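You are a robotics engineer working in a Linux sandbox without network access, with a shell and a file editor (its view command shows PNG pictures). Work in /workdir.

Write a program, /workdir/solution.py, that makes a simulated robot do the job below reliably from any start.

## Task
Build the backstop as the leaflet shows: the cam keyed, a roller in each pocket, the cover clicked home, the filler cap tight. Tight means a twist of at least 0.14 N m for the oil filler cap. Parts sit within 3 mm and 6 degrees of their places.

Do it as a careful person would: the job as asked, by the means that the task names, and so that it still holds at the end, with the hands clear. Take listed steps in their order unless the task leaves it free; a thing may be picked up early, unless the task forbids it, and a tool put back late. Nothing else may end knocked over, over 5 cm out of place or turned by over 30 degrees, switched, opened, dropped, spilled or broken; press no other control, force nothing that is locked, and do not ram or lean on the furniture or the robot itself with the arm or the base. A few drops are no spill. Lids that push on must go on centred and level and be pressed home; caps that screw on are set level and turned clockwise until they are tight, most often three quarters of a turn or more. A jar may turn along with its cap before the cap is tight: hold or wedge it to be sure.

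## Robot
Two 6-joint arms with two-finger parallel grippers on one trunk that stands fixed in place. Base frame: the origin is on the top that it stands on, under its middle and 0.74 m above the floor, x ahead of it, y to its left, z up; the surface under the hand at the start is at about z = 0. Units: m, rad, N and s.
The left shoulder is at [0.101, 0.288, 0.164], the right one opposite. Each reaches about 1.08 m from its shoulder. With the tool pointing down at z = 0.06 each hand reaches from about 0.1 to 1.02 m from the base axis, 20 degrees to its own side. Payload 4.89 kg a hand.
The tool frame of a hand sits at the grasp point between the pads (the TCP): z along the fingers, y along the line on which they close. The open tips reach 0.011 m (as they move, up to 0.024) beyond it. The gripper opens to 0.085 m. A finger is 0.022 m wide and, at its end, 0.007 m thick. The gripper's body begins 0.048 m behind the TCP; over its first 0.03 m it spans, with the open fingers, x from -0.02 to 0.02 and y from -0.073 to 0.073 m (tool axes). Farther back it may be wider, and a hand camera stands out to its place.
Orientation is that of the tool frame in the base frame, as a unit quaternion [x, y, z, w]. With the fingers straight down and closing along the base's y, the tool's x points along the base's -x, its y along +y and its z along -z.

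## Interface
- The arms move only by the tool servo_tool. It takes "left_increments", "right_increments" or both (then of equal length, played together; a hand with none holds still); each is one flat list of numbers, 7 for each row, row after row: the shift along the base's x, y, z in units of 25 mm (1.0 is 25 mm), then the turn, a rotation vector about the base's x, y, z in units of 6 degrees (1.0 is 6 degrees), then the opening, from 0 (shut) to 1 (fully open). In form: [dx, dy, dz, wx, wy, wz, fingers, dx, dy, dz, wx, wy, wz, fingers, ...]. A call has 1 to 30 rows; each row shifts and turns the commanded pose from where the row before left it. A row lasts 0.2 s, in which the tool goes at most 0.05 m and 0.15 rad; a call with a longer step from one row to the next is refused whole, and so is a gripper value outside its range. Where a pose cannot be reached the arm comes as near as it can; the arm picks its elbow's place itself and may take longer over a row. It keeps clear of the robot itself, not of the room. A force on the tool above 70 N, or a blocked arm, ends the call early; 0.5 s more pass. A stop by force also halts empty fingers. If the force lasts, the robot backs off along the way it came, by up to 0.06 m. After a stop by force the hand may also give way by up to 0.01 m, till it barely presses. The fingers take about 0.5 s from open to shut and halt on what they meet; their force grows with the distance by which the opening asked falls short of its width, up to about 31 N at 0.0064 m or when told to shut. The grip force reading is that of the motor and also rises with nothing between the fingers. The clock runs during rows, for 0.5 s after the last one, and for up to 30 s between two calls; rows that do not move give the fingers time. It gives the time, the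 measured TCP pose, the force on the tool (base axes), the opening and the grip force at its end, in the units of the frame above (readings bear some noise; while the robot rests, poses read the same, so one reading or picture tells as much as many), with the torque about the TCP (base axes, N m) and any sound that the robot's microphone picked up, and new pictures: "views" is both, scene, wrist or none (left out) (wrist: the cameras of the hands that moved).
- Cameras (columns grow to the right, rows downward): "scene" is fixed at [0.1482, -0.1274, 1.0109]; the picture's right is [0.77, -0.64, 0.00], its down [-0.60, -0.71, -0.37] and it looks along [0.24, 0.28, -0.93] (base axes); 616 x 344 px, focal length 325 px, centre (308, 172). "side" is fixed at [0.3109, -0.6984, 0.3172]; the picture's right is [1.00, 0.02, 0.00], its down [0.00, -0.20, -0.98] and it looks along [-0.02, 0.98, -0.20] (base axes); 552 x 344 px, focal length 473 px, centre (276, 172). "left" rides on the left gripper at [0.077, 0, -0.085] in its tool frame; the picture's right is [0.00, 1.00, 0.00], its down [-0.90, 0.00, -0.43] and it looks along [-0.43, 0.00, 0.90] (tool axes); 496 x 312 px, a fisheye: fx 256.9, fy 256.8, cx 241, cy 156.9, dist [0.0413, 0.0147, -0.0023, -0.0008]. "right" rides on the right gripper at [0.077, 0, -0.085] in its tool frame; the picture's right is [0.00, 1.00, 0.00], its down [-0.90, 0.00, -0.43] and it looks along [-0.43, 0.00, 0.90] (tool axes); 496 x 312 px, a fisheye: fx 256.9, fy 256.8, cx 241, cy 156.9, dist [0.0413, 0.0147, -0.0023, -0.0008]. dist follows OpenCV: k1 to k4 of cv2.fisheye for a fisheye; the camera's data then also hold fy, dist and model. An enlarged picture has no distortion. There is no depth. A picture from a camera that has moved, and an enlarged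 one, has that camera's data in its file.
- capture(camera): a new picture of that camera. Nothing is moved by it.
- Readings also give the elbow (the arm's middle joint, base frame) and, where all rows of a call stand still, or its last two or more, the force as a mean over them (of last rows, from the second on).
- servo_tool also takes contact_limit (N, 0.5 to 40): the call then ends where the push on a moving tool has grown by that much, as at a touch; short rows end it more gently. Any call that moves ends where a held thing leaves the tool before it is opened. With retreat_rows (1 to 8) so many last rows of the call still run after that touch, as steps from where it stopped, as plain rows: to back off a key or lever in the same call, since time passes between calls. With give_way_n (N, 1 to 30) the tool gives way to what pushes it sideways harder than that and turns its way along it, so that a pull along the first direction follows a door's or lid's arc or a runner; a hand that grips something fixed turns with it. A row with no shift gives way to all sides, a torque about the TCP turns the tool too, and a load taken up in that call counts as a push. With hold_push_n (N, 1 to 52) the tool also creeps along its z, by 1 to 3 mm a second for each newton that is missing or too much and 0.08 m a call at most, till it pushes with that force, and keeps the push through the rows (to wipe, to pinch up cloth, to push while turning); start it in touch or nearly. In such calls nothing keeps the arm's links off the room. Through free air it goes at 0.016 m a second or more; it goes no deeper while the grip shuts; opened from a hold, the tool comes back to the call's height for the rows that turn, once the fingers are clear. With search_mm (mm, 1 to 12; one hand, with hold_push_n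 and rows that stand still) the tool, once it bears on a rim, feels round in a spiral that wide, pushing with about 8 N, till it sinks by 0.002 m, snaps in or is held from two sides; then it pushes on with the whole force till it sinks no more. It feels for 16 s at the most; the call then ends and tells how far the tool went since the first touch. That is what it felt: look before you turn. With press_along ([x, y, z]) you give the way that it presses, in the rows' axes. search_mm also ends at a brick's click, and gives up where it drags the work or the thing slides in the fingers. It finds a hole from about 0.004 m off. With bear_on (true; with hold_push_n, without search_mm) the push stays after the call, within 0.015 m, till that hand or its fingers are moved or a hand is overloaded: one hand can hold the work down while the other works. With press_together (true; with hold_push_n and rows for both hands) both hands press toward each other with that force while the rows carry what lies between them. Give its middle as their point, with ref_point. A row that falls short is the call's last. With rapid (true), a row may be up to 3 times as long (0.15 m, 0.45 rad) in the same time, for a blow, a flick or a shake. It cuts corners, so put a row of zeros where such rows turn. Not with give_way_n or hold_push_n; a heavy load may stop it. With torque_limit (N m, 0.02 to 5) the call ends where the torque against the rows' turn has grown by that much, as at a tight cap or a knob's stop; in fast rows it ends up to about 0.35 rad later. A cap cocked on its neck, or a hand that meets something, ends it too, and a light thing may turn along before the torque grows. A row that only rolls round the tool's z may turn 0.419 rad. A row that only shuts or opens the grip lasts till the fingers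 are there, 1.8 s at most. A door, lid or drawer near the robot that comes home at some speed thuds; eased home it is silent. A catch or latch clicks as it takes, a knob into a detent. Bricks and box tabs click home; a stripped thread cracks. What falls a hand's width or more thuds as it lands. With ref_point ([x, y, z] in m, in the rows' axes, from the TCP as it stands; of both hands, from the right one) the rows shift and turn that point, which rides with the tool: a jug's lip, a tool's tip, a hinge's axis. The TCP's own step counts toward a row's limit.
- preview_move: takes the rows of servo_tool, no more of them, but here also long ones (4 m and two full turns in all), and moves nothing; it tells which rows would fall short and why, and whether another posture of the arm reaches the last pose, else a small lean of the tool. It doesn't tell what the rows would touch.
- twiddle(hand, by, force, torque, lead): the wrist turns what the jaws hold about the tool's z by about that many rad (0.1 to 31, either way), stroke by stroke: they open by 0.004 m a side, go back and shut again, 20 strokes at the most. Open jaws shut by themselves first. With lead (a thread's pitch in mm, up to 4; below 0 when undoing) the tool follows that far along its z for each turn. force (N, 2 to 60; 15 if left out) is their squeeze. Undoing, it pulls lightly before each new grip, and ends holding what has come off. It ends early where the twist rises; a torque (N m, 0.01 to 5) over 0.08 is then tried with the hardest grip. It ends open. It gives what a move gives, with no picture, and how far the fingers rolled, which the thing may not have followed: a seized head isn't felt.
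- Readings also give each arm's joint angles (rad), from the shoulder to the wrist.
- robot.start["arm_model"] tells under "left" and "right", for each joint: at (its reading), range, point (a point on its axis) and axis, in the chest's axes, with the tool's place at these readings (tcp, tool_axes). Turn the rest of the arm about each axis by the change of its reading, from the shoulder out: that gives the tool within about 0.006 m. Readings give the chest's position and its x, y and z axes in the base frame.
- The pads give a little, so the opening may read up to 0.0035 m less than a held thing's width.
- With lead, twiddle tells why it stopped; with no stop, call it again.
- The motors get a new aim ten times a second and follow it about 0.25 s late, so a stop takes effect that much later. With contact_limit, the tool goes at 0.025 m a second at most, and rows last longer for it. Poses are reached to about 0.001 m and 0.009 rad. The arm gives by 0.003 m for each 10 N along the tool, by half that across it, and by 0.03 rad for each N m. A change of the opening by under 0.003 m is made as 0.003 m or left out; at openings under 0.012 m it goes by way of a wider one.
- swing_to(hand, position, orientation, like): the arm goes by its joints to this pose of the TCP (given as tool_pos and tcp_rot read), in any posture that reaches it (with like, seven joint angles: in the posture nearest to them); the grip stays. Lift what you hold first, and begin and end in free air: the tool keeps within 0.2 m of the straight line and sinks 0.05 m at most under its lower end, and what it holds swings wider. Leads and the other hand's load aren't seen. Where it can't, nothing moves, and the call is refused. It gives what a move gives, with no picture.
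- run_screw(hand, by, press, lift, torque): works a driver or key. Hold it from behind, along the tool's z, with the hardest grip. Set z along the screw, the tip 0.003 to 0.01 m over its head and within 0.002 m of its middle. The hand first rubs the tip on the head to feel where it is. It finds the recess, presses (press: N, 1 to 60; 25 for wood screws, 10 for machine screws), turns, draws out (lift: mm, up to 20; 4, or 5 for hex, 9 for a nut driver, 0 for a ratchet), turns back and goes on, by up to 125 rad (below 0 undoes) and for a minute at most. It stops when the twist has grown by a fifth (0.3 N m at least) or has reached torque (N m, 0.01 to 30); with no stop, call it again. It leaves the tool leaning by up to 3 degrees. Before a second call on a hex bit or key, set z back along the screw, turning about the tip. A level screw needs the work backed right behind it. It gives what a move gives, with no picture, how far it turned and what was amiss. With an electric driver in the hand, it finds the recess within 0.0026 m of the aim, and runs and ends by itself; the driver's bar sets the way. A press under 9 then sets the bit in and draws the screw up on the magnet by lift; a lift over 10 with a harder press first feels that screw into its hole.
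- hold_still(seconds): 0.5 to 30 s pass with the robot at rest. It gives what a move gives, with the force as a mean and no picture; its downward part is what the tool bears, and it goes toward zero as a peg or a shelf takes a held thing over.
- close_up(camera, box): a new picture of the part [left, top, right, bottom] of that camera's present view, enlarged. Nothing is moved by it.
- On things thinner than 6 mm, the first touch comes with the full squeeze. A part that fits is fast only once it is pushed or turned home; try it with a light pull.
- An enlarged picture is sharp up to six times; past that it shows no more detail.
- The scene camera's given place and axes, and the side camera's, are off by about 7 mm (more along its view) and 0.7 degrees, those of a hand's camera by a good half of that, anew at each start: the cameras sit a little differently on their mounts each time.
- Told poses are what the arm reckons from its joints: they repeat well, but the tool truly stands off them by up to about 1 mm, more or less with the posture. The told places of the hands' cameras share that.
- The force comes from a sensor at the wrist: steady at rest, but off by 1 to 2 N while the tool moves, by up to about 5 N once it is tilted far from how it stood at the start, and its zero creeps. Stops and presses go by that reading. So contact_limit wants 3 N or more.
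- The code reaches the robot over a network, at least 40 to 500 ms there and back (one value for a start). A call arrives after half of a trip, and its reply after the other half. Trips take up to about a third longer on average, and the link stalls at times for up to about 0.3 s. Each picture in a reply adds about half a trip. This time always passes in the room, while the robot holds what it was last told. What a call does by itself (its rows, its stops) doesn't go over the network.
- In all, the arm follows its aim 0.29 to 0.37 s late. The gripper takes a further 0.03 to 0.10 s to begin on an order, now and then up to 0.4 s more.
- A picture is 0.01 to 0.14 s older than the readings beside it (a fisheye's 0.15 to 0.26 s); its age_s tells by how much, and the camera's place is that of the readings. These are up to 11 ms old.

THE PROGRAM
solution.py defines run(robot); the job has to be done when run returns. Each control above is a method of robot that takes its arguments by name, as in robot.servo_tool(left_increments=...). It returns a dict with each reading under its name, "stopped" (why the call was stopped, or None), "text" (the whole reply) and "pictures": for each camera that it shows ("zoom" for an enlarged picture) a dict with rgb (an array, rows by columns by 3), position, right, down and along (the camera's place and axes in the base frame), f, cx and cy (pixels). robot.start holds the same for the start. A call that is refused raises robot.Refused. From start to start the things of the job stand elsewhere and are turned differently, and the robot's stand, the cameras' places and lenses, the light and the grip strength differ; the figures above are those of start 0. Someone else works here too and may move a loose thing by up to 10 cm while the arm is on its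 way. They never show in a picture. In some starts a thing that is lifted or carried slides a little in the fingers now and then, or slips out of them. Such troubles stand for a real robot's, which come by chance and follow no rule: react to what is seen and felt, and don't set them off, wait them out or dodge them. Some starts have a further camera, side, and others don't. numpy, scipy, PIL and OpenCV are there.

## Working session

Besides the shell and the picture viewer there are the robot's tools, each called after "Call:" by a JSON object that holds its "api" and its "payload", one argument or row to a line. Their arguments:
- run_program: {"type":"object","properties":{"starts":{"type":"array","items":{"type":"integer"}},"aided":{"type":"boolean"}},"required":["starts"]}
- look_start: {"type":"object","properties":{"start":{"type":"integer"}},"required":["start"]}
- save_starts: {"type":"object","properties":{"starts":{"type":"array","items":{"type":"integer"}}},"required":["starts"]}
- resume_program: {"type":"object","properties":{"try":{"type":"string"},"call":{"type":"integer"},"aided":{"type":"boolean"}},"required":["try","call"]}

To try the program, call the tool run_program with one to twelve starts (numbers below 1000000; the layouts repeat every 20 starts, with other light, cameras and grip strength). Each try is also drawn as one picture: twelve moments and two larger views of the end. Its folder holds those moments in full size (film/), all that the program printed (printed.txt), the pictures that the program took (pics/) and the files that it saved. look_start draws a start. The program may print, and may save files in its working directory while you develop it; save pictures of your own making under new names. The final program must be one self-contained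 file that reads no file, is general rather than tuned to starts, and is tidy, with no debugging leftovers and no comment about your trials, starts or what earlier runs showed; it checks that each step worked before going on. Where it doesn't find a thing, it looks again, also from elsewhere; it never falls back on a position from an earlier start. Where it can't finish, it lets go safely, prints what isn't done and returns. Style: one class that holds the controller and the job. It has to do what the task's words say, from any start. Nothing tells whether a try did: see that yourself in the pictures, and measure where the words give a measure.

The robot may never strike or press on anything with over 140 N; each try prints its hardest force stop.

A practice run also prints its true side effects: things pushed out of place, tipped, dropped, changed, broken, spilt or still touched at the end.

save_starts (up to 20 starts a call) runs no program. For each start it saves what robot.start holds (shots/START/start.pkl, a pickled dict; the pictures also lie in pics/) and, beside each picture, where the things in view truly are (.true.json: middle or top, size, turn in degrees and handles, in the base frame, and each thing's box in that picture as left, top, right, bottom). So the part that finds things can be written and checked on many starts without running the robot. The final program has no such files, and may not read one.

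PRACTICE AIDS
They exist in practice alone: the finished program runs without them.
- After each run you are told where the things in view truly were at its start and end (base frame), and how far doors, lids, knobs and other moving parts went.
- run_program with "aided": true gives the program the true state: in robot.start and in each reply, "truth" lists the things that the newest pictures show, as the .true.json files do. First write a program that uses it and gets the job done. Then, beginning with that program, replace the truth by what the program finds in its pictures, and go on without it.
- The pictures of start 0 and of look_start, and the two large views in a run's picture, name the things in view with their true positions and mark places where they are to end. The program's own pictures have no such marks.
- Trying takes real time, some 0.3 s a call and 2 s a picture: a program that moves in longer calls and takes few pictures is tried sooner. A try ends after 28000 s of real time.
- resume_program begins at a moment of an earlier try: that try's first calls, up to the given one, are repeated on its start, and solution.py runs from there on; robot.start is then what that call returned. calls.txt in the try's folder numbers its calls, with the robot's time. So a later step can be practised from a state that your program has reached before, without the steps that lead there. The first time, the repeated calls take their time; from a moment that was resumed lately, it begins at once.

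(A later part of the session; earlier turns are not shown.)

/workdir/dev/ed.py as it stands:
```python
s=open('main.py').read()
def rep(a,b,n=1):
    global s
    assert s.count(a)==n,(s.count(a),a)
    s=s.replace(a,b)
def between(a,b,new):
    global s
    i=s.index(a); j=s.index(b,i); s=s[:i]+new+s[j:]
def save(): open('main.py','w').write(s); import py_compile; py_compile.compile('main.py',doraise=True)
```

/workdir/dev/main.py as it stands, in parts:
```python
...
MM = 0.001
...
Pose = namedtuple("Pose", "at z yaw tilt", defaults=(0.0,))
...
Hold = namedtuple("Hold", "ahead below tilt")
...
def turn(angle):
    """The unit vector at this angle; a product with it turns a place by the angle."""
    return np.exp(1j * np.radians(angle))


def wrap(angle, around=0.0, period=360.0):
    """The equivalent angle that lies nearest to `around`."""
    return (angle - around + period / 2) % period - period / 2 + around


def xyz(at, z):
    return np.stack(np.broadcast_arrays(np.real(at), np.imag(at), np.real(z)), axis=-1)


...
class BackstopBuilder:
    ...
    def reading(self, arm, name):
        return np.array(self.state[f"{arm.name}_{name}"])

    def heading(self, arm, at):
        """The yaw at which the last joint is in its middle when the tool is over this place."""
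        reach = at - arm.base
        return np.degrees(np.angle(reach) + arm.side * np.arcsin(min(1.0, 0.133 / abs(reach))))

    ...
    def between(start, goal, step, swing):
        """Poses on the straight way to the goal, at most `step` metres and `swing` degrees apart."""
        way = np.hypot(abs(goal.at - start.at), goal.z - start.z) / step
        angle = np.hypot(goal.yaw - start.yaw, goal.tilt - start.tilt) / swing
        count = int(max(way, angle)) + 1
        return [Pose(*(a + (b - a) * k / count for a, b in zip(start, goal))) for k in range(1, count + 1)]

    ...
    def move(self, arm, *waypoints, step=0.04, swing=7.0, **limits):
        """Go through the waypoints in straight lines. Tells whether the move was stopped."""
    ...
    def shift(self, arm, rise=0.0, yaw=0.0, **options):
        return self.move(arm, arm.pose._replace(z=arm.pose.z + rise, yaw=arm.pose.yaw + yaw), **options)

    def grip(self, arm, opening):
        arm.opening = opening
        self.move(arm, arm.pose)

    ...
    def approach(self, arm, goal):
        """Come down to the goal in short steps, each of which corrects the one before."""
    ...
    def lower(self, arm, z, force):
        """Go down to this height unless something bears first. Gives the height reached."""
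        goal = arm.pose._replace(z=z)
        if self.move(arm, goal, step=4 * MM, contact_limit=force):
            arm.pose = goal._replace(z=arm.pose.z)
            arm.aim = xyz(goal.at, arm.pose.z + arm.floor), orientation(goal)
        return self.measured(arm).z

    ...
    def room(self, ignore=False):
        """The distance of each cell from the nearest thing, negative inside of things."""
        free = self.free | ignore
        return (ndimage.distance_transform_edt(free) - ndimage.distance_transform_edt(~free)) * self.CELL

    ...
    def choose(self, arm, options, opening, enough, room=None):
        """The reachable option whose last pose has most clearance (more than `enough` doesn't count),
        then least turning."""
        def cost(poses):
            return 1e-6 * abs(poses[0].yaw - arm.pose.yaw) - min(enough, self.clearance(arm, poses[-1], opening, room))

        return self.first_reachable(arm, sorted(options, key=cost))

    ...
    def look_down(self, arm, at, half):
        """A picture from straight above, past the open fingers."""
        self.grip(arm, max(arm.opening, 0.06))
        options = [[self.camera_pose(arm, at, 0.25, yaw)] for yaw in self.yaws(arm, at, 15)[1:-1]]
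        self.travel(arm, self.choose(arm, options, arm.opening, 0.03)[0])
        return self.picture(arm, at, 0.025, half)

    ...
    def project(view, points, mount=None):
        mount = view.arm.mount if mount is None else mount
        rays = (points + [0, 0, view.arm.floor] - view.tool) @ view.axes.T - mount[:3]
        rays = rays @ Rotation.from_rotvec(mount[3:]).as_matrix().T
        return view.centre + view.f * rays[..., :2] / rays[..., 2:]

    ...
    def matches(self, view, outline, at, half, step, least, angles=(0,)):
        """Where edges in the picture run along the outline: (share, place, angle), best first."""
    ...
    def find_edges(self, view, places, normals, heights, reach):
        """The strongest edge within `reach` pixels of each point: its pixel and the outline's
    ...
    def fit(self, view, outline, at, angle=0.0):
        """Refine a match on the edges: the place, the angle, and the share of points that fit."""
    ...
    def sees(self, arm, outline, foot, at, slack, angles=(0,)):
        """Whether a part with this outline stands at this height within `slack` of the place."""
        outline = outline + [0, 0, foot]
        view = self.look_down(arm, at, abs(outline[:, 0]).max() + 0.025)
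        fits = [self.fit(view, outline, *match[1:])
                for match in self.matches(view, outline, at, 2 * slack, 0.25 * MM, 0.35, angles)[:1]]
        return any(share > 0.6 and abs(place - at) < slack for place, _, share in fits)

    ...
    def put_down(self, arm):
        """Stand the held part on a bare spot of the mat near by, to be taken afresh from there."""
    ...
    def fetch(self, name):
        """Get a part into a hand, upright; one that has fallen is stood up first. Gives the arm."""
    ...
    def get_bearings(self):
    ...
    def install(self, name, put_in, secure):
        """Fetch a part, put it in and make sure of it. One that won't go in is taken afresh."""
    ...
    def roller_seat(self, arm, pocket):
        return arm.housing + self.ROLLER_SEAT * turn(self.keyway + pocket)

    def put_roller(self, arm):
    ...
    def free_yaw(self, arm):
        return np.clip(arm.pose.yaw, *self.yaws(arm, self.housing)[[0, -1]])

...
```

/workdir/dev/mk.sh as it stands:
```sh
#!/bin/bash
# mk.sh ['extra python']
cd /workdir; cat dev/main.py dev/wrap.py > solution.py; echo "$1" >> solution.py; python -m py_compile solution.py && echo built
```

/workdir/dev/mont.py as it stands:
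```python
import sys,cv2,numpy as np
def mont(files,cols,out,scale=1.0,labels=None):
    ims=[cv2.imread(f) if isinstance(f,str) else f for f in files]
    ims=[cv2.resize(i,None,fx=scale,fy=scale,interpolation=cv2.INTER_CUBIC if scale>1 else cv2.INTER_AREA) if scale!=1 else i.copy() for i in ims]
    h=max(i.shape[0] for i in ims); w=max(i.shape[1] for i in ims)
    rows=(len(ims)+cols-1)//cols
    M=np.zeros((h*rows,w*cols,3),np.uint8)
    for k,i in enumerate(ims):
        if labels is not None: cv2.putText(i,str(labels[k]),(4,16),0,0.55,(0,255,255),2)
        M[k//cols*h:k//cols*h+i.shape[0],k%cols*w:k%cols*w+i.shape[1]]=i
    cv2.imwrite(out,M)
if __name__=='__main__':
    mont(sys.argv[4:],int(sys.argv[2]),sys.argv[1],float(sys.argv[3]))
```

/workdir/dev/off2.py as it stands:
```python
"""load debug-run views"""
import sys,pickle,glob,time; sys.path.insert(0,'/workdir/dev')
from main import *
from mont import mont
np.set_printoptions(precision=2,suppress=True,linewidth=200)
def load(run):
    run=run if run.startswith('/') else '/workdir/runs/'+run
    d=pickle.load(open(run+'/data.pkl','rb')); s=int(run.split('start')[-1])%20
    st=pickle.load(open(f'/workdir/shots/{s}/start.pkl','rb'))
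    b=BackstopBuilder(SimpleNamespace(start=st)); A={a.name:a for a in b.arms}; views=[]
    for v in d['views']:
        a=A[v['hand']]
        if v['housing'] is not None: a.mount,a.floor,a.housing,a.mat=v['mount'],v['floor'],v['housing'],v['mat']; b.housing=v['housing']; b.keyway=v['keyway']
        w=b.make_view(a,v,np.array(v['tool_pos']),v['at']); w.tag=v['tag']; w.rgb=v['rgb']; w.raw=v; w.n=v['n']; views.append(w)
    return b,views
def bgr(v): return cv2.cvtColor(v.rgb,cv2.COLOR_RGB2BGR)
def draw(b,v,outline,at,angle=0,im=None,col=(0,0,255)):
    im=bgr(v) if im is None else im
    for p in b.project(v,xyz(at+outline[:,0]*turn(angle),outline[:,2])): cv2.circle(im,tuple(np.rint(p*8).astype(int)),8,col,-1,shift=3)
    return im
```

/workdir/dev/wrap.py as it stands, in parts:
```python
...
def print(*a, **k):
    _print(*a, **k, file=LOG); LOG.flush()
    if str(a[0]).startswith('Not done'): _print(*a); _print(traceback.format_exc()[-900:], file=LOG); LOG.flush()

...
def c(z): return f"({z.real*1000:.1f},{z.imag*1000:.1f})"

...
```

View /workdir/dev/a.png

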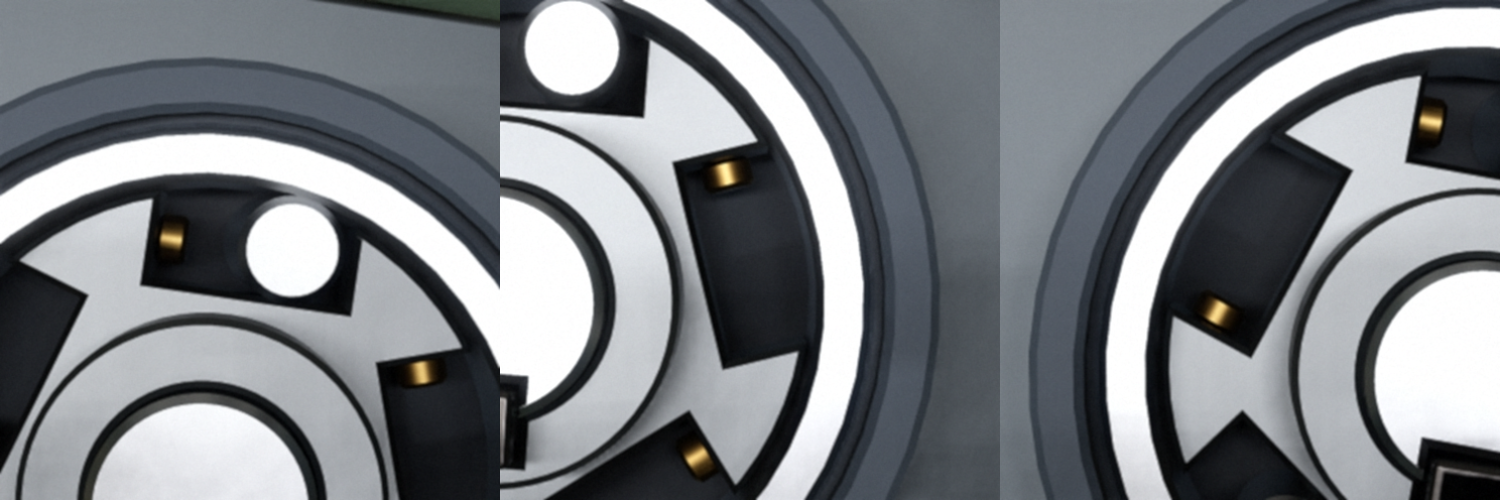

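```bash
cd /workdir/dev; grep -h "sees True\|sees False (" ../runs/04[0-4]_*/log.txt | awk '{print $5,$7}' | tr -d "()'" | tr ',' ' ' | python -c "
import sys,numpy as np
a=np.array([[float(x) for x in l.split()] for l in sys.stdin]); d=np.hypot(a[:,0],a[:,1]); print(len(a),np.round(np.sort(d)[-25:],1))"; awk '/\[(1[7-9][0-9]|20[0-5])\]/' ../runs/044_start459/log.txt | cut -c1-150
```

```text
119 [0.7 0.7 0.8 0.8 0.8 0.9 0.9 1.  1.  1.3 3.3 3.4 3.4 3.5 3.6 3.6 3.7 4.8
 5.1 5.3 5.5 5.5 5.6 5.7 5.9]
[171] t=276 pick roller True yaw 51 tilt 35 open 0.012
[179] t=289 insert True foot 22.8 open 0.012 F [1.9 1.5 0.8]
[186] t=297 sees True ('(-0.4,-0.9)', -0.0, 1.0)
[186] t=297 install roller
[195] t=310 inspect left roller (496.0,89.0) -> ('(495.3,89.1)', -0.0, 0.0, 0.0)
[205] t=324 pick roller True yaw 42 tilt 35 open 0.0116
```

```bash
cd /workdir/runs; grep "sees False (" 04[0-4]_*/log.txt | sed 's/\/log.txt//' | cut -c1-90; grep -c "sees True" 04[0-4]_*/log.txt | awk -F: '{s+=$2} END{print s}'; grep -h "insert True foot 2[0-9]" 04[1-4]_*/log.txt | awk '{print $6}' | sort -n | uniq -c | tr '\n' ' '
```

```text
042_start434:[709] t=1133 sees False ('(4.9,-2.5)', -0.0, 0.31)
042_start434:[799] t=1261 sees False ('(1.1,-5.6)', 1.2, 0.3)
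043_start438:[263] t=374 sees False ('(-1.9,-5.3)', -0.0, 0.28)
043_start438:[429] t=606 sees False ('(-1.9,-4.4)', -0.0, 0.31)
043_start447:[904] t=1662 sees False ('(-2.2,-4.6)', -0.0, 0.22)
044_start455:[399] t=630 sees False ('(-0.4,-0.0)', -0.0, 0.53)
044_start455:[427] t=671 sees False ('(-3.2,5.0)', -0.0, 0.31)
044_start459:[221] t=349 sees False ('(-0.4,-5.3)', 4.2, 1.0)
044_start459:[319] t=513 sees False ('(-0.1,-5.5)', 4.0, 1.0)
044_start459:[402] t=624 sees False ('(0.4,-3.4)', 0.0, 1.0)
044_start459:[447] t=673 sees False ('(0.2,-3.4)', -0.0, 1.0)
044_start459:[531] t=783 sees False ('(0.2,-3.3)', 5.6, 1.0)
044_start459:[704] t=1041 sees False ('(0.2,-3.6)', -5.4, 1.0)
044_start459:[748] t=1099 sees False ('(0.3,-3.6)', -4.7, 1.0)
044_start459:[891] t=1327 sees False ('(0.2,-3.7)', -5.5, 1.0)
044_start459:[1062] t=1622 sees False ('(0.2,-3.5)', 6.9, 1.0)
103
      1 21.1       1 21.9       3 22.0       5 22.1       7 22.2       6 22.3       6 22.4       7 22.5       8 22.6       6 22.7       8 22.8       8 22.9       3 23.0       1 23.1       1 23.2       2 23.4 
```

```bash
cd /workdir/dev; cat x7.py; python - <<'E'
from off2 import *
b,V=load('044_start455')
v=[v for v in V if v.n==399][0]; a=v.arm
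o=b.COVER+[0,0,45.5*MM]
at,ang,share=b.fit(v,o,a.housing)
pix,across=b.find_edges(v,at+o[:,0],o[:,1],o[:,2],1.5)
miss=((b.project(v,xyz(at+o[:,0],o[:,2]))-pix)*across).sum(1)
ok=across.any(1)&(abs(miss)<1.2)
print(share,ok[:24].mean(),ok[24:72].mean(),ok[72:].mean())
im=np.hstack([bgr(v),draw(b,v,o,at)]); print(im.shape); cv2.imwrite('a.png',cv2.resize(im,(1100,550)))
for r in sorted(glob.glob('/workdir/runs/044_*')):
    b,V=load(r)
    for v in V:
        if v.tag=='cover_after':
            at,ang,share=b.fit(v,o,v.arm.housing); print(r[-3:],v.n,round(share,2),np.round((at-v.arm.housing)*1000,1),[round(float(m[0]),2) for m in b.matches(v,o,v.arm.housing,.006,.25*MM,.2)[:1]])
E
```

```text
def SCRIPT(b):
    b.get_bearings(); b.install('cam', b.put_cam, b.secure_cam); b.install('key', b.put_key, b.secure_key)
    for i in range(5):
        y = 0.4
        b.ROLLER_SEAT = (28.55 + 1j * y) * MM
        try:
            arm = b.fetch('roller'); b.put_roller(arm)
        except b.Dropped: continue
        if arm.load: b.put_down(arm); print('RESULT', y, 'blocked'); continue
        p = b.pockets.pop(0); seat = b.roller_seat(arm, p)
        b.tag = 'trial'; b.sees(arm, b.ROLLER_TOP, 18.5 * MM, seat, 4 * MM); f = b.last_fit
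        t = min((t for t in b.robot.truth if 'roller' in t['name']), key=lambda t: abs(complex(*t['centre'][:2]) - seat))
        print('RESULT', y, arm.name, p, f and c((f[0] - arm.housing) / turn(b.keyway + p)), t['tilt'], t['centre'][2])
0.625 0.875 0.8541666666666666 0.22916666666666666
(496, 992, 3)
455 399 0.62 (-0.3-0j) [0.76]
455 427 0.42 (-0.1-0j) [0.36]
455 518 0.79 (0.2-0.2j) [0.94]
456 1072 0.79 (0.5+0j) [0.94]
457 353 0.89 0.1j [0.94]
458 387 0.74 (-0.2-0.4j) [0.93]
460 382 0.81 (-0-0.2j) [0.91]
466 428 0.87 (-0.1-0.3j) [0.91]
467 957 0.89 (0.1-0j) [0.95]
468 567 0.79 (-0.2+0.1j) [0.94]
469 353 0.78 (-0.3-0.2j) [0.94]
```

View /workdir/dev/a.png

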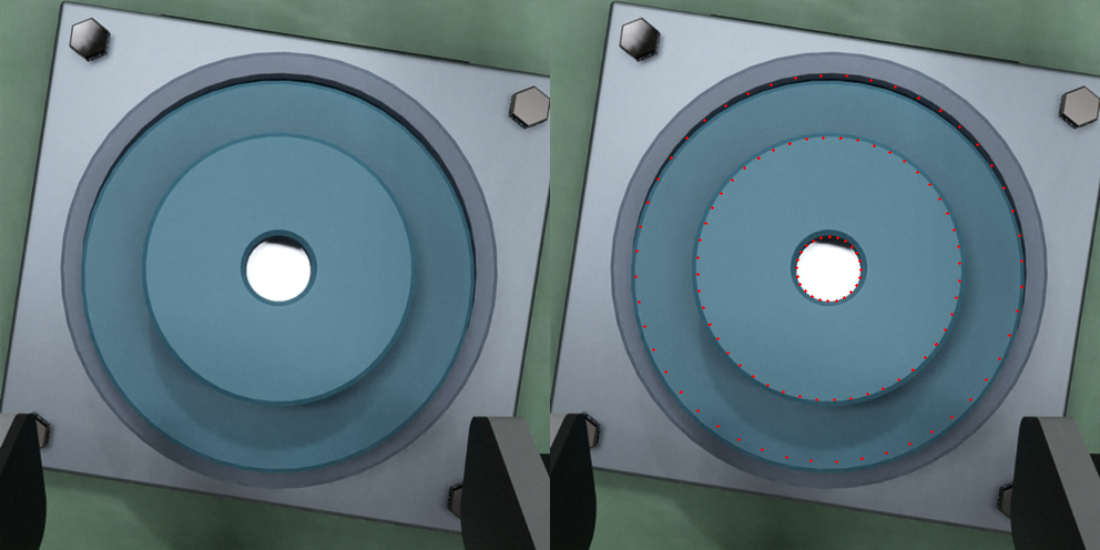

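```bash
cd /workdir/dev; cp main.py main_v6.py; cat > e57.py <<'E'
exec(open('ed.py').read())
between("    def sees(self, arm","    # ------------------------------------------------------------------ handling",'''    def sees(self, arm, outline, foot, at, slack, angles=(0,)):
        """Where a part with this outline stands at this height, if that is within `slack` of the place."""
        outline = outline + [0, 0, foot]
        view = self.look_down(arm, at, abs(outline[:, 0]).max() + 0.025)
        for match in self.matches(view, outline, at, slack + 3 * MM, 0.25 * MM, 0.35, angles)[:1]:
            place, _, share = self.fit(view, outline, *match[1:])
            if share > 0.6 and abs(place - at) < slack:
                return place
        return None

''')
between("    def secure_roller(self, arm):","    def free_yaw(",'''    def move_roller(self, arm, at, seat):
        """Take a roller that is off its place in the pocket by the little that sticks out, and set it right."""
        inward = np.angle(arm.housing - at, deg=True)
        hold = Hold(-7.0 * MM, 0.0, 40.0)
        options = []
        for side in (1, -1):
            yaw = wrap(inward + 90 - 90 * side, self.heading(arm, self.housing))
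            options.append([Pose(arm.housing - self.GRIP_RADIUS * turn(inward), z, yaw, self.GRIP_TILT * side) for z in (0.075, 0.065)])
        above, goal = self.choose(arm, options, 16 * MM, 0.01, self.room())
        arm.opening = self.GRIP_OPEN
        self.approach(arm, above)
        self.depth = self.lower(arm, goal.z, 4)
        self.grip(arm, 0.0)
        self.got = self.reading(arm, "opening")
        if self.reading(arm, "opening") > 10 * MM:
            angle = np.angle((seat - arm.housing) / (at - arm.housing), deg=True)
            start = arm.pose._replace(z=self.depth + 2.5 * MM)
            end = start._replace(at=arm.housing + (start.at - arm.housing) * turn(angle), yaw=start.yaw + angle)
            self.move(arm, start, end, end, step=2 * MM, swing=2.5)
            self.move(arm, end._replace(z=self.depth + 0.5 * MM))
        self.grip(arm, 16 * MM)
        self.shift(arm, rise=0.03, step=0.01)

    GRIP_RADIUS, GRIP_TILT, GRIP_OPEN = 20.9 * MM, 40.0, 16 * MM

    def secure_roller(self, arm):
        for pocket in self.pockets:
            seat = self.roller_seat(arm, pocket)
            for _ in range(4):
                at = self.sees(arm, self.ROLLER_TOP, 18.5 * MM, seat, 8 * MM)
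                if at is None or abs(at - seat) < 2 * MM:
                    break
                with suppress(self.OutOfReach):
                    self.move_roller(arm, at, seat)
            if at is not None:
                self.pockets.remove(pocket)
                return True
        return False

''')
save()
E
python e57.py
cat > x10.py <<'E'
def SCRIPT(b):
    b.get_bearings(); b.install('cam', b.put_cam, b.secure_cam); b.install('key', b.put_key, b.secure_key)
    good = b.ROLLER_SEAT
    for i in range(5):
        b.ROLLER_SEAT = (28.55 - 4.3j) * MM
        b.GRIP_RADIUS, b.GRIP_TILT = [(20.9 * MM, 40.), (21.6 * MM, 35.), (20.2 * MM, 40.), (21.6 * MM, 40.), (20.4*MM, 45.)][i]
        try:
            arm = b.fetch('roller'); b.put_roller(arm)
        except b.Dropped: continue
        if arm.load: b.put_down(arm); print('RESULT', 'blocked'); continue
        b.ROLLER_SEAT = good
        p = b.pockets.pop(0); seat = b.roller_seat(arm, p); b.tag = 'trial'
        for k in range(3):
            at = b.sees(arm, b.ROLLER_TOP, 18.5 * MM, seat, 8 * MM)
            t = min((t for t in b.robot.truth if 'roller' in t['name']), key=lambda t: abs(complex(*t['centre'][:2]) - seat))
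            print('RESULT', i, k, arm.name, p, at and c((at - arm.housing) / turn(b.keyway + p)), t['tilt'], t['centre'][2], k and (round(b.depth * 1000, 1), b.got, round(b.side)))
            if at is None or abs(at - seat) < 1.5 * MM or k == 2: break
            mv = b.move
            def spy(arm, *a, **kk): b.side = a[-1].tilt if abs(a[-1].tilt) > 30 else getattr(b, 'side', 0); return mv(arm, *a, **kk)
            b.move = spy; b.move_roller(arm, at, seat); del b.move
E
./mk.sh "$(cat x10.py)"
```

```text
built
```

Call:
{"api": "run_program", "payload": {
  "starts": [457,460,466],
  "aided": true
}}

```text
start 457: the program ran to its end; ended at 710 s after 422 calls; force stops 0; side effects: none; picture: runs/045_start457/film.png
truly, at the start (base frame, m): star cam middle [0.179, 0.183, 0.017], turned 11.0 degrees; black shaft key middle [0.43, 0.215, 0.022], turned -90.0 degrees; clutch roller middle [0.158, -0.182, 0.013], turned 45.0 degrees; clutch roller middle [0.26, 0.045, 0.013], turned 54.0 degrees; clutch roller middle [0.486, -0.073, 0.013], turned -79.0 degrees; clutch roller middle [0.517, 0.04, 0.013], turned -124.0 degrees; clutch roller middle [0.271, 0.002, 0.013], turned -24.0 degrees; backstop cover middle [0.324, 0.39, 0.014], turned -47.0 degrees; oil filler cap middle [0.511, 0.164, 0.012], turned 126.0 degrees; backstop leaflet middle [0.655, 0.125, 0.133], turned -92.0 degrees; wire brush middle [0.66, 0.495, 0.02], turned -110.0 degrees; masking tape middle [0.64, -0.305, 0.013], turned -90.0 degrees
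truly, at the end (base frame, m): star cam middle [0.39, 0.095, 0.035], turned -92.0 degrees; black shaft key middle [0.378, 0.095, 0.042], turned -92.0 degrees; clutch roller middle [0.372, 0.118, 0.031], turned 14.0 degrees; clutch roller middle [0.366, 0.079, 0.031], turned 70.0 degrees; clutch roller middle [0.4, 0.122, 0.031], turned -164.0 degrees; clutch roller middle [0.419, 0.094, 0.031], turned -35.0 degrees; clutch roller middle [0.394, 0.066, 0.031], turned -118.0 degrees; backstop cover middle [0.324, 0.39, 0.014], turned -47.0 degrees; oil filler cap middle [0.511, 0.164, 0.012], turned 126.0 degrees; backstop leaflet middle [0.655, 0.125, 0.133], turned -92.0 degrees; wire brush middle [0.66, 0.495, 0.02], turned -110.0 degrees

start 460: the program ran to its end; ended at 507 s after 384 calls; force stops 0; side effects: none; picture: runs/045_start460/film.png
truly, at the start (base frame, m): star cam middle [0.223, 0.116, 0.017], turned -158.0 degrees; black shaft key middle [0.43, 0.215, 0.022], turned -90.0 degrees; clutch roller middle [0.317, 0.142, 0.013], turned -21.0 degrees; clutch roller middle [0.364, -0.114, 0.013], turned -168.0 degrees; clutch roller middle [0.454, -0.109, 0.013], turned 81.0 degrees; clutch roller middle [0.238, -0.015, 0.013], turned -175.0 degrees; clutch roller middle [0.27, -0.01, 0.013], turned 18.0 degrees; backstop cover middle [0.346, 0.44, 0.014], turned -85.0 degrees; oil filler cap middle [0.32, 0.204, 0.012], turned 171.0 degrees; backstop leaflet middle [0.622, 0.038, 0.133], turned -80.0 degrees; wire brush middle [0.66, 0.495, 0.02], turned -110.0 degrees; masking tape middle [0.64, -0.305, 0.013], turned -90.0 degrees
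truly, at the end (base frame, m): star cam middle [0.389, 0.095, 0.035], turned -91.0 degrees; black shaft key middle [0.377, 0.095, 0.042], turned -95.0 degrees; clutch roller middle [0.369, 0.116, 0.031], turned -56.0 degrees; clutch roller middle [0.4, 0.122, 0.031], turned 81.0 degrees; clutch roller middle [0.419, 0.094, 0.031], turned 142.0 degrees; clutch roller middle [0.399, 0.068, 0.031], turned -106.0 degrees; clutch roller middle [0.364, 0.081, 0.031], turned 47.0 degrees; backstop cover middle [0.346, 0.44, 0.014], turned -85.0 degrees; oil filler cap middle [0.32, 0.204, 0.012], turned 171.0 degrees; backstop leaflet middle [0.622, 0.038, 0.133], turned -80.0 degrees; wire brush middle [0.66, 0.495, 0.02], turned -110.0 degrees

start 466: the program ran to its end; ended at 475 s after 344 calls; force stops 0; side effects: none; picture: runs/045_start466/film.png
truly, at the start (base frame, m): star cam middle [0.352, 0.269, 0.017], turned -56.0 degrees; black shaft key middle [0.43, 0.215, 0.022], turned -90.0 degrees; clutch roller middle [0.386, 0.192, 0.013], turned 123.0 degrees; clutch roller middle [0.359, -0.298, 0.013], turned -15.0 degrees; clutch roller middle [0.51, 0.137, 0.013], turned -158.0 degrees; clutch roller middle [0.24, -0.199, 0.013], turned -53.0 degrees; clutch roller middle [0.487, 0.077, 0.013], turned 141.0 degrees; backstop cover middle [0.474, 0.356, 0.014], turned 161.0 degrees; oil filler cap middle [0.209, 0.172, 0.012], turned 13.0 degrees; backstop leaflet middle [0.641, 0.063, 0.133], turned -89.0 degrees; wire brush middle [0.66, 0.495, 0.02], turned -110.0 degrees; masking tape middle [0.64, -0.305, 0.013], turned -90.0 degrees
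truly, at the end (base frame, m): star cam middle [0.389, 0.095, 0.035], turned -91.0 degrees; black shaft key middle [0.377, 0.095, 0.042], turned -90.0 degrees; clutch roller middle [0.359, 0.237, 0.006], turned 125.0 degrees; clutch roller middle [0.371, 0.117, 0.031], turned -95.0 degrees; clutch roller middle [0.418, 0.091, 0.032], turned 148.0 degrees; clutch roller middle [0.367, 0.078, 0.031], turned -18.0 degrees; clutch roller middle [0.398, 0.067, 0.031], turned 61.0 degrees; backstop cover middle [0.474, 0.356, 0.014], turned 161.0 degrees; oil filler cap middle [0.209, 0.172, 0.012], turned 13.0 degrees; backstop leaflet middle [0.641, 0.063, 0.133], turned -89.0 degrees; wire brush middle [0.66, 0.495, 0.02], turned -110.0 degrees
```

```bash
cd /workdir/runs; for s in 457 460 466; do echo == $s; grep "RESULT\|DROPP" 045_start$s/log.txt | sed 's/np.float64//g; s/array//; s/RESULT //' | cut -c1-100; done
```

```text
== 457
0 0 left 36 (28.8,-4.6) 0 0.031 0
0 1 left 36 (28.8,-0.5) 0 0.031 ((66.6), (0.), 40)
1 0 left 180 (28.4,-3.8) 0 0.031 0
1 1 left 180 (28.9,1.6) 0 0.031 ((66.6), (0.), 35)
1 2 left 180 (28.4,0.4) 0 0.031 ((66.7), (0.), 35)
2 0 left 108 (28.7,-4.2) 0 0.031 0
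2 1 left 108 (28.6,-4.7) 0 0.031 ((66.2), (0.01), 40)
2 2 left 108 (28.4,-7.1) 4 0.031 ((66.2), (0.), 40)
3 0 right 252 (28.6,-3.6) 0 0.031 0
3 1 right 252 (28.8,-0.4) 0 0.031 ((66.3), (0.01), 40)
4 0 right 324 (29.0,-3.7) 0 0.031 0
4 1 right 324 (28.4,-5.8) 0 0.031 ((67.9), (0.), 45)
4 2 right 324 (28.2,-8.0) 0 0.031 ((67.9), (0.), 45)
== 460
0 0 left 324 (28.7,-4.2) 0 0.031 0
0 1 left 324 None 8 0.032 ((68.9), (0.), 40)
1 0 right 36 (28.9,-4.4) 0 0.031 0
1 1 right 36 (28.4,-3.3) 0 0.031 ((67.0), (0.), 35)
1 2 right 36 None 9 0.032 ((68.4), (0.), 35)
2 0 right 108 (28.6,-4.4) 0 0.031 0
2 1 right 108 (28.4,-0.1) 0 0.031 ((66.2), (0.01), 40)
3 0 right 180 (28.8,-3.7) 0 0.031 0
3 1 right 180 (29.0,-1.1) 0 0.031 ((66.1), (0.01), 40)
4 0 right 252 (28.8,-3.9) 0 0.031 0
4 1 right 252 (29.0,-0.7) 0 0.031 ((65.8), (0.01), 45)
== 466
[164] t=245 DROPPED at (396.3,140.8) 146
1 0 left 180 (28.6,-4.2) 0 0.031 0
1 1 left 180 None 23 0.032 ((66.6), (0.), 35)
2 0 left 108 (28.6,-4.2) 0 0.031 0
2 1 left 108 (28.8,-0.7) 0 0.031 ((66.5), (0.), 40)
3 0 right 36 (28.8,-4.5) 0 0.031 0
3 1 right 36 (28.5,-0.2) 0 0.031 ((66.7), (0.01), 40)
4 0 right 324 (28.7,-4.1) 0 0.031 0
4 1 right 324 (28.9,-2.4) 0 0.031 ((68.0), (0.), 45)
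4 2 right 324 (28.2,-6.8) 2 0.031 ((69.5), (0.), 45)
```

```bash
cd /workdir/runs; grep -n "RESULT 0 [01]" -B1 045_start457/log.txt | cut -c1-80; awk '$1>=178 && $1<=200' 045_start457/trace.txt | sed 's/aim//; s/  */ /g; s/T \[.*\] o/o/' | cut -c1-175
```

```text
18-[171] t=312 sees (0.364453399466545+0.08184630505617446j) ('(-2.7,3.4)', 19.7
19:RESULT 0 0 left 36 (28.8,-4.6) 0 0.031 0
20-[185] t=333 sees (0.36685264331587675+0.07854617271203017j) ('(-0.3,0.1)', 9.
21:RESULT 0 1 left 36 (28.8,-0.5) 0 0.031 (np.float64(66.6), array(0.), 40)
178 323.5 servo l 1 {} [371.78 85.57 67. ] 27.0 40.0 err [-1.08 0.33 2.4 ] [-0.04 0.03 -0.01] F [-3.5, 1.1, 8.7] o 0.0 
179 325.4 servo l 1 {} [371.78 85.57 67. ] 27.0 40.0 err [-1.18 0.33 2.6 ] [-0.05 -0.09 -0.11] F [0.7, 0.4, 1.4] o 0.0159 
180 327.2 servo l 4 {} [371.78 85.57 97. ] 27.0 40.0 err [-0.28 0.53 0.5 ] [-0.05 -0.09 -0.11] F [0.6, 0.2, 1.0] o 0.0159 
181 328.6 servo l 1 {} [371.78 85.57 97. ] 27.0 40.0 err [-0.18 0.53 0.3 ] [ 0.09 -0.05 -0.04] F [0.4, 0.1, 0.8] o 0.0599 
183 331.5 servo l 7 {} [400.88 95.69 138.26] 33.8 25.4 err [-0.28 0.41 0.54] [0.11 0.12 0.14] F [0.4, 0.1, 0.3] o 0.0599 
184 332.8 hold_ l 0 {'seconds': 0.5} [400.88 95.69 138.26] 33.8 25.4 err [-0.28 0.41 0.54] [0.11 0.12 0.14] F [0.1, -0.2, 0.2] o 0.0599 
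186 334.7 servo l 1 {} [400.8 95.82 138.42] 33.8 25.4 err [-0.2 0.28 0.38] [0.11 0.12 0.14] F [0.1, 0.0, 0.3] o 0.0599 
188 338.1 servo l 10 {} [536.05 74.29 138.26] 68.3 25.4 err [-0.05 0.21 0.54] [-0.15 0.02 -0.22] F [0.9, 0.4, 0.2] o 0.0599 
189 339.5 hold_ l 0 {'seconds': 0.5} [536.05 74.29 138.26] 68.3 25.4 err [-0.15 0.21 0.64] [-0.15 0.02 -0.22] F [0.8, 0.4, 0.3] o 0.0599 
192 343.0 servo l 7 {} [517.82 45.65 80.17] 83.2 35.0 err [-0.62 0.35 0.53] [ 0.2 -0.08 0.12] F [1.5, 0.1, 0.8] o 0.0218 
193 344.4 hold_ l 0 {'seconds': 0.5} [517.82 45.65 80.17] 83.2 35.0 err [-0.72 0.45 0.53] [ 0.2 -0.08 0.12] F [1.5, 0.2, 0.7] o 0.0218 
194 345.9 servo l 2 {} [517.82 45.65 78.17] 83.2 35.0 err [ 0.08 -0.45 0.03] [ 0.2 -0.08 0.12] F [1.7, 0.0, 0.7] o 0.0218 
195 347.3 servo l 2 {} [517.82 45.65 76.17] 83.2 35.0 err [-0.52 0.35 -0.17] [ 0.2 -0.08 0.12] F [1.7, 0.1, 0.4] o 0.0218 
196 348.7 servo l 2 {} [517.82 45.65 74.17] 83.2 35.0 err [ 0.08 -0.35 0.03] [-0.2 0.38 0.15] F [1.5, -0.2, 0.7] o 0.0218 
197 350.1 servo l 2 {} [517.82 45.65 72.17] 83.2 35.0 err [0.48 0.25 0.23] [-0.16 -0.16 -0.19] F [1.2, -0.2, 1.0] o 0.0218 
198 352.6 servo l 7 {'contact_limit': 6} [517.82 45.65 47.17] 83.2 35.0 err [-0.22 -0.35 -0.47] [-0.21 -0.1 -0.29] F [1.6, 0.0, 0.8] o 0.0218 
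199 354.0 servo l 1 {} [517.82 45.65 47.17] 83.2 35.0 err [-0.32 -0.35 -0.47] [-0.23 -0.08 -0.21] F [1.3, 0.0, 0.9] o 0.0118 
200 355.8 servo l 4 {} [517.82 45.65 77.17] 83.2 35.0 err [ 0.28 0.05 -0.57] [-0.21 -0.1 -0.29] F [1.1, 0.2, 0.3] o 0.0118 
```

```bash
cd /workdir/dev; cat > e58.py <<'E'
exec(open('ed.py').read())
between("    def move_roller(self, arm, at, seat):","    def secure_roller(",'''    def nudge_roller(self, arm, at, seat):
        """Slide a roller along its pocket to its place, by the little of it that the fingers' corners reach."""
        inward, options = np.angle(arm.housing - at, deg=True), []
        for side in (1, -1):
            yaw = wrap(inward + 90 - 90 * side, self.heading(arm, self.housing))
            options.append([Pose(arm.housing - 21.2 * MM * turn(inward), z, yaw, 40.0 * side) for z in (0.075, 0.065)])
        above, goal = self.choose(arm, options, 16 * MM, 0.01, self.room())
        arm.opening = 16 * MM
        self.approach(arm, above)
        self.depth = height = self.lower(arm, goal.z, 4)
        self.grip(arm, self.CAGE)
        self.got = self.reading(arm, "opening")
        angle = np.angle((seat - arm.housing) / (at - arm.housing), deg=True)
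        angle += np.sign(angle) * np.degrees(max(0, self.CAGE - 0.012) / 2 / 0.0286)
        end = Pose(arm.housing + (goal.at - arm.housing) * turn(angle), height + self.EASE, goal.yaw + angle, goal.tilt)
        self.move(arm, end, end, step=1.5 * MM, swing=2.0)
        self.got = self.got, self.reading(arm, "opening"), self.reading(arm, "ft_force")
        self.grip(arm, 16 * MM)
        self.shift(arm, rise=0.03, step=0.01)

    CAGE, EASE = 16 * MM, 0.0

''')
rep("self.move_roller(","self.nudge_roller(")
save()
E
python e58.py
cat > x10.py <<'E'
def SCRIPT(b):
    b.get_bearings(); b.install('cam', b.put_cam, b.secure_cam); b.install('key', b.put_key, b.secure_key)
    good = b.ROLLER_SEAT; first = int(b.robot.rng.integers(3))
    for i in range(5):
        b.ROLLER_SEAT = (28.55 - 4.3j) * MM
        try:
            arm = b.fetch('roller'); b.put_roller(arm)
        except b.Dropped: continue
        if arm.load: b.put_down(arm); print('RESULT', 'blocked'); continue
        p = b.pockets.pop(0); b.tag = 'trial'
        b.CAGE = [16 * MM, 11.3 * MM, 12.8 * MM][(i + first) % 3]; b.EASE = 0.4 * MM
        for k in range(4):
            b.ROLLER_SEAT = good if k != 1 else (28.55 - 4.3j) * MM; seat = b.roller_seat(arm, p)
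            at = b.sees(arm, b.ROLLER_TOP, 18.5 * MM, seat, 9 * MM)
            t = min((t for t in b.robot.truth if 'roller' in t['name']), key=lambda t: abs(complex(*t['centre'][:2]) - seat))
            print('RESULT', round(b.CAGE * 1000, 1), k, at and c((at - arm.housing) / turn(b.keyway + p)), t['tilt'], k and (round(b.depth * 1000, 1), b.got[0] * 1000, b.got[1] * 1000, b.got[2]))
            if at is None or k == 3: break
            b.nudge_roller(arm, at, seat)
E
./mk.sh "$(cat x10.py)"
```

```text
built
```

Call:
{"api": "run_program", "payload": {
  "starts": [457,460,469],
  "aided": true
}}

```text
start 457: the program ran to its end; ended at 922 s after 557 calls; force stops 0; side effects: none; picture: runs/046_start457/film.png
truly, at the start (base frame, m): star cam middle [0.179, 0.183, 0.017], turned 11.0 degrees; black shaft key middle [0.43, 0.215, 0.022], turned -90.0 degrees; clutch roller middle [0.158, -0.182, 0.013], turned 45.0 degrees; clutch roller middle [0.26, 0.045, 0.013], turned 54.0 degrees; clutch roller middle [0.486, -0.073, 0.013], turned -79.0 degrees; clutch roller middle [0.517, 0.04, 0.013], turned -124.0 degrees; clutch roller middle [0.271, 0.002, 0.013], turned -24.0 degrees; backstop cover middle [0.324, 0.39, 0.014], turned -47.0 degrees; oil filler cap middle [0.511, 0.164, 0.012], turned 126.0 degrees; backstop leaflet middle [0.655, 0.125, 0.133], turned -92.0 degrees; wire brush middle [0.66, 0.495, 0.02], turned -110.0 degrees; masking tape middle [0.64, -0.305, 0.013], turned -90.0 degrees
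truly, at the end (base frame, m): star cam middle [0.389, 0.095, 0.035], turned -90.0 degrees; black shaft key middle [0.378, 0.095, 0.042], turned -89.0 degrees; clutch roller middle [0.368, 0.115, 0.031], turned 8.0 degrees; clutch roller middle [0.366, 0.079, 0.031], turned 81.0 degrees; clutch roller middle [0.399, 0.122, 0.031], turned -146.0 degrees; clutch roller middle [0.419, 0.094, 0.031], turned -35.0 degrees; clutch roller middle [0.395, 0.066, 0.031], turned -111.0 degrees; backstop cover middle [0.324, 0.39, 0.014], turned -47.0 degrees; oil filler cap middle [0.511, 0.164, 0.012], turned 126.0 degrees; backstop leaflet middle [0.655, 0.125, 0.133], turned -92.0 degrees; wire brush middle [0.66, 0.495, 0.02], turned -110.0 degrees

start 460: the program ran to its end; ended at 832 s after 624 calls; force stops 0; side effects: none; picture: runs/046_start460/film.png
truly, at the start (base frame, m): star cam middle [0.223, 0.116, 0.017], turned -158.0 degrees; black shaft key middle [0.43, 0.215, 0.022], turned -90.0 degrees; clutch roller middle [0.317, 0.142, 0.013], turned -21.0 degrees; clutch roller middle [0.364, -0.114, 0.013], turned -168.0 degrees; clutch roller middle [0.454, -0.109, 0.013], turned 81.0 degrees; clutch roller middle [0.238, -0.015, 0.013], turned -175.0 degrees; clutch roller middle [0.27, -0.01, 0.013], turned 18.0 degrees; backstop cover middle [0.346, 0.44, 0.014], turned -85.0 degrees; oil filler cap middle [0.32, 0.204, 0.012], turned 171.0 degrees; backstop leaflet middle [0.622, 0.038, 0.133], turned -80.0 degrees; wire brush middle [0.66, 0.495, 0.02], turned -110.0 degrees; masking tape middle [0.64, -0.305, 0.013], turned -90.0 degrees
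truly, at the end (base frame, m): star cam middle [0.389, 0.095, 0.035], turned -89.0 degrees; black shaft key middle [0.377, 0.095, 0.042], turned -88.0 degrees; clutch roller middle [0.369, 0.115, 0.031], turned -55.0 degrees; clutch roller middle [0.419, 0.093, 0.031], turned 2.0 degrees; clutch roller middle [0.4, 0.122, 0.031], turned 3.0 degrees; clutch roller middle [0.395, 0.066, 0.031], turned -115.0 degrees; clutch roller middle [0.364, 0.081, 0.031], turned 56.0 degrees; backstop cover middle [0.346, 0.44, 0.014], turned -85.0 degrees; oil filler cap middle [0.32, 0.204, 0.012], turned 171.0 degrees; backstop leaflet middle [0.622, 0.038, 0.133], turned -80.0 degrees; wire brush middle [0.66, 0.495, 0.02], turned -110.0 degrees

start 469: the program ran to its end; ended at 770 s after 587 calls; force stops 0; side effects: none; picture: runs/046_start469/film.png
truly, at the start (base frame, m): star cam middle [0.492, 0.034, 0.017], turned 84.0 degrees; black shaft key middle [0.43, 0.215, 0.022], turned -90.0 degrees; clutch roller middle [0.464, 0.093, 0.013], turned 23.0 degrees; clutch roller middle [0.236, 0.123, 0.013], turned 57.0 degrees; clutch roller middle [0.425, -0.13, 0.013], turned 31.0 degrees; clutch roller middle [0.377, -0.092, 0.013], turned 54.0 degrees; clutch roller middle [0.291, 0.001, 0.013], turned 7.0 degrees; backstop cover middle [0.451, 0.462, 0.014], turned 22.0 degrees; oil filler cap middle [0.471, 0.167, 0.012], turned 18.0 degrees; backstop leaflet middle [0.65, 0.082, 0.133], turned -89.0 degrees; wire brush middle [0.66, 0.495, 0.02], turned -110.0 degrees; masking tape middle [0.64, -0.305, 0.013], turned -90.0 degrees
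truly, at the end (base frame, m): star cam middle [0.389, 0.095, 0.035], turned -90.0 degrees; black shaft key middle [0.377, 0.095, 0.042], turned -90.0 degrees; clutch roller middle [0.419, 0.093, 0.031], turned 27.0 degrees; clutch roller middle [0.368, 0.114, 0.031], turned 21.0 degrees; clutch roller middle [0.4, 0.122, 0.031], turned 13.0 degrees; clutch roller middle [0.398, 0.067, 0.031], turned 130.0 degrees; clutch roller middle [0.364, 0.082, 0.031], turned 96.0 degrees; backstop cover middle [0.451, 0.462, 0.014], turned 22.0 degrees; oil filler cap middle [0.471, 0.167, 0.012], turned 18.0 degrees; backstop leaflet middle [0.65, 0.082, 0.133], turned -89.0 degrees; wire brush middle [0.66, 0.495, 0.02], turned -110.0 degrees
```

```bash
cd /workdir/runs; for s in 457 460 469; do echo == $s; grep "RESULT\|DROPP\|Error" 046_start$s/log.txt | sed 's/np.float64//g; s/array//; s/RESULT //; s/[()]//g; s/\(\.[0-9]\)[0-9]*/\1/g; s/  */ /g' | cut -c1-100; done
```

```text
== 457
11.3 0 28.6,-3.1 0 0
11.3 1 28.5,-3.0 0 66.4, 11.7, 11.7, [-3.7, 0.2, 3.2]
11.3 2 28.6,-3.8 0 66.7, 11.5, 11.5, [-2.4, -0.2, 3. ]
11.3 3 28.9,-0.7 0 66.5, 11.5, 11.5, [-3.7, 0.9, 2.8]
12.8 0 29.0,-2.6 0 0
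12.8 1 28.9,-2.5 0 65.6, 12.9, 12.9, [ 3.7, -1.3, -0.5]
12.8 2 28.9,-3.9 0 65.6, 11.5, 11.5, [ 1.8, -0.3, -0.2]
12.8 3 28.9,-0.8 0 65.5, 11.5, 11.5, [ 1.4, -1.9, -1.1]
16.0 0 28.4,-4.4 0 0
16.0 1 28.3,-4.3 0 65.4, 15.5, 15.5, [ 2.1, -1.2, 0.1]
16.0 2 28.2,-4.4 0 65.3, 16.2, 16.2, [ 1.7, -0.3, 0.4]
16.0 3 28.4,-4.4 0 65.5, 15.9, 15.9, [ 1.5, -0.5, 0.1]
11.3 0 28.6,-4.2 0 0
11.3 1 28.7,-0.2 0 65.8, 11.7, 11.7, [ 0.6, -0.5, -0.9]
11.3 2 28.5,-4.3 0 65.6, 11.7, 11.5, [ 0.7, -0.6, -1.4]
11.3 3 28.9,-0.6 0 65.4, 11.5, 11.5, [ 0.8, -0.5, -0.4]
12.8 0 28.8,-3.9 0 0
12.8 1 28.9,-3.4 0 66.9, 12.9, 12.9, [-0.2, 0. , 1.3]
12.8 2 29.1,-3.4 0 66.8, 13.2, 13.2, [0.5, 0.2, 1.3]
12.8 3 29.1,-3.2 0 67.1, 12.9, 12.9, [0.5, 0.5, 1.6]
== 460
16.0 0 28.6,-4.5 0 0
16.0 1 28.5,-4.2 0 67.0, 16.0, 16.4, [-1.3, 1.3, -0.2]
16.0 2 28.5,-4.4 0 67.0, 16.0, 16.0, [-0.2, 1.2, -1. ]
16.0 3 29.0,-3.9 0 67.9, 15.2, 15.6, [-1.1, 1.1, -0.4]
11.3 0 28.5,-3.6 0 0
11.3 1 28.7,-4.5 0 66.7, 12.0, 12.0, [-3.8, 2.5, 2.6]
11.3 2 28.9,-4.4 0 66.5, 12.0, 12.0, [-2.4, 2. , 3. ]
11.3 3 28.4,-4.3 0 66.0, 12.0, 11.6, [-3.8, 3.3, 3.8]
12.8 0 28.9,-4.1 0 0
12.8 1 28.9,-3.8 0 65.6, 13.2, 13.2, [-0.5, 1.6, 0.3]
12.8 2 29.0,-3.8 0 65.6, 12.3, 12.7, [-2.5, 1. , 3.6]
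12.8 3 29.0,-3.9 0 65.4, 13.2, 12.7, [-1.3, 1.3, 0.9]
16.0 0 28.8,-4.4 0 0
16.0 1 29.1,-3.3 0 65.5, 16.0, 16.0, [-1. , 0.3, 1.3]
16.0 2 28.9,-3.4 0 65.8, 16.0, 16.0, [-1.1, 0.7, 1.1]
16.0 3 29.1,-2.3 0 65.3, 16.0, 16.0, [-1.6, 0.3, 1. ]
11.3 0 28.7,-4.2 0 0
11.3 1 29.0,-0.8 0 65.5, 12.0, 12.0, [-0.3, 0. , 2.6]
11.3 2 28.8,-4.1 0 65.4, 12.0, 12.0, [-1.1, -0.8, 2.1]
11.3 3 28.9,-0.8 0 65.4, 12.0, 12.0, [-0.7, -1.1, 1.8]
== 469
16.0 0 28.8,-3.5 0 0
16.0 1 29.0,-3.2 0 67.0, 16.1, 15.7, [-0.8, -1.5, -0.4]
16.0 2 29.0,-3.3 0 67.0, 16.1, 16.1, [-0.2, -2.1, -0.3]
16.0 3 29.2,-2.3 0 66.8, 16.4, 16.4, [-0.5, -2. , -0.7]
11.3 0 28.7,-4.0 0 0
11.3 1 28.9,-1.3 0 65.5, 11.5, 11.9, [0.2, 0.4, 0.2]
11.3 2 28.8,-3.8 0 65.5, 11.5, 11.5, [0.3, 1. , 0.6]
11.3 3 29.0,-1.9 0 65.5, 11.5, 11.9, [1.6, 0.1, 2. ]
12.8 0 28.7,-4.4 0 0
12.8 1 28.6,-4.3 0 66.1, 13.2, 13.2, [-1.4, -1.6, -0.1]
12.8 2 28.7,-4.4 0 65.9, 12.9, 12.9, [-3.4, -1.8, 1.4]
12.8 3 28.8,-4.3 0 66.2, 13.2, 13.2, [-3. , -1.4, 0.7]
16.0 0 28.3,-4.0 0 0
16.0 1 28.4,-3.8 0 66.1, 16.4, 16.4, [-1.5, -2.2, -0.7]
16.0 2 28.5,-3.8 0 66.0, 16.4, 16.4, [-1.6, -1.1, -0.9]
16.0 3 29.1,-1.2 0 66.3, 16.4, 16.4, [-2.1, -2.1, -1.2]
11.3 0 28.7,-3.8 0 0
11.3 1 28.7,-3.5 0 66.1, 11.9, 11.9, [2.5, 1.3, 2. ]
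11.3 2 28.7,-3.6 0 66.2, 11.5, 11.5, [ 1.3, -0.8, 1.5]
11.3 3 29.0,-0.7 0 66.2, 11.5, 11.5, [2.2, 1. , 2.1]
```

```bash
cd /workdir/dev; cat > e59.py <<'E'
exec(open('ed.py').read())
between("    def nudge_roller(self, arm, at, seat):","    def secure_roller(",'''    def move_roller(self, arm, at, seat):
        """Move a roller along its pocket to its place. The fingers' corners reach so little of it that
        they would ride over it with a hard squeeze."""
        inward, options = np.angle(arm.housing - at, deg=True), []
        for side in (1, -1):
            yaw = wrap(inward + 90 - 90 * side, self.heading(arm, self.housing))
            options.append([Pose(arm.housing - 21.2 * MM * turn(inward), z, yaw, 40 * side) for z in (0.075, 0.065)])
        arm.opening = 16 * MM
        above, start = self.choose(arm, options, arm.opening, 0.01, self.room())
        angle = np.angle((seat - arm.housing) / (at - arm.housing), deg=True)
        end = start._replace(at=arm.housing + (start.at - arm.housing) * turn(angle), yaw=start.yaw + angle)
        self.approach(arm, above)
        self.depth = height = self.lower(arm, start.z, 4)
        self.grip(arm, self.CAGE)
        self.got = self.reading(arm, "opening")
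        self.move(arm, *[pose._replace(z=height + 2.2 * MM) for pose in (start, start, end, end)], step=2 * MM)
        self.got = self.got, self.reading(arm, "opening"), self.reading(arm, "ft_force")
        self.move(arm, end._replace(z=height + 0.5 * MM))
        self.grip(arm, 16 * MM)
        self.shift(arm, rise=0.03, step=0.01)

    CAGE = 11.3 * MM

''')
rep("self.nudge_roller(","self.move_roller(")
save()
E
python e59.py
sed -i 's/nudge_roller/move_roller/; s/\[16 \* MM, 11.3 \* MM, 12.8 \* MM\]/[10.8 * MM, 11.3 * MM, 11.3 * MM]/' x10.py
./mk.sh "$(cat x10.py)"
```

```text
built
```

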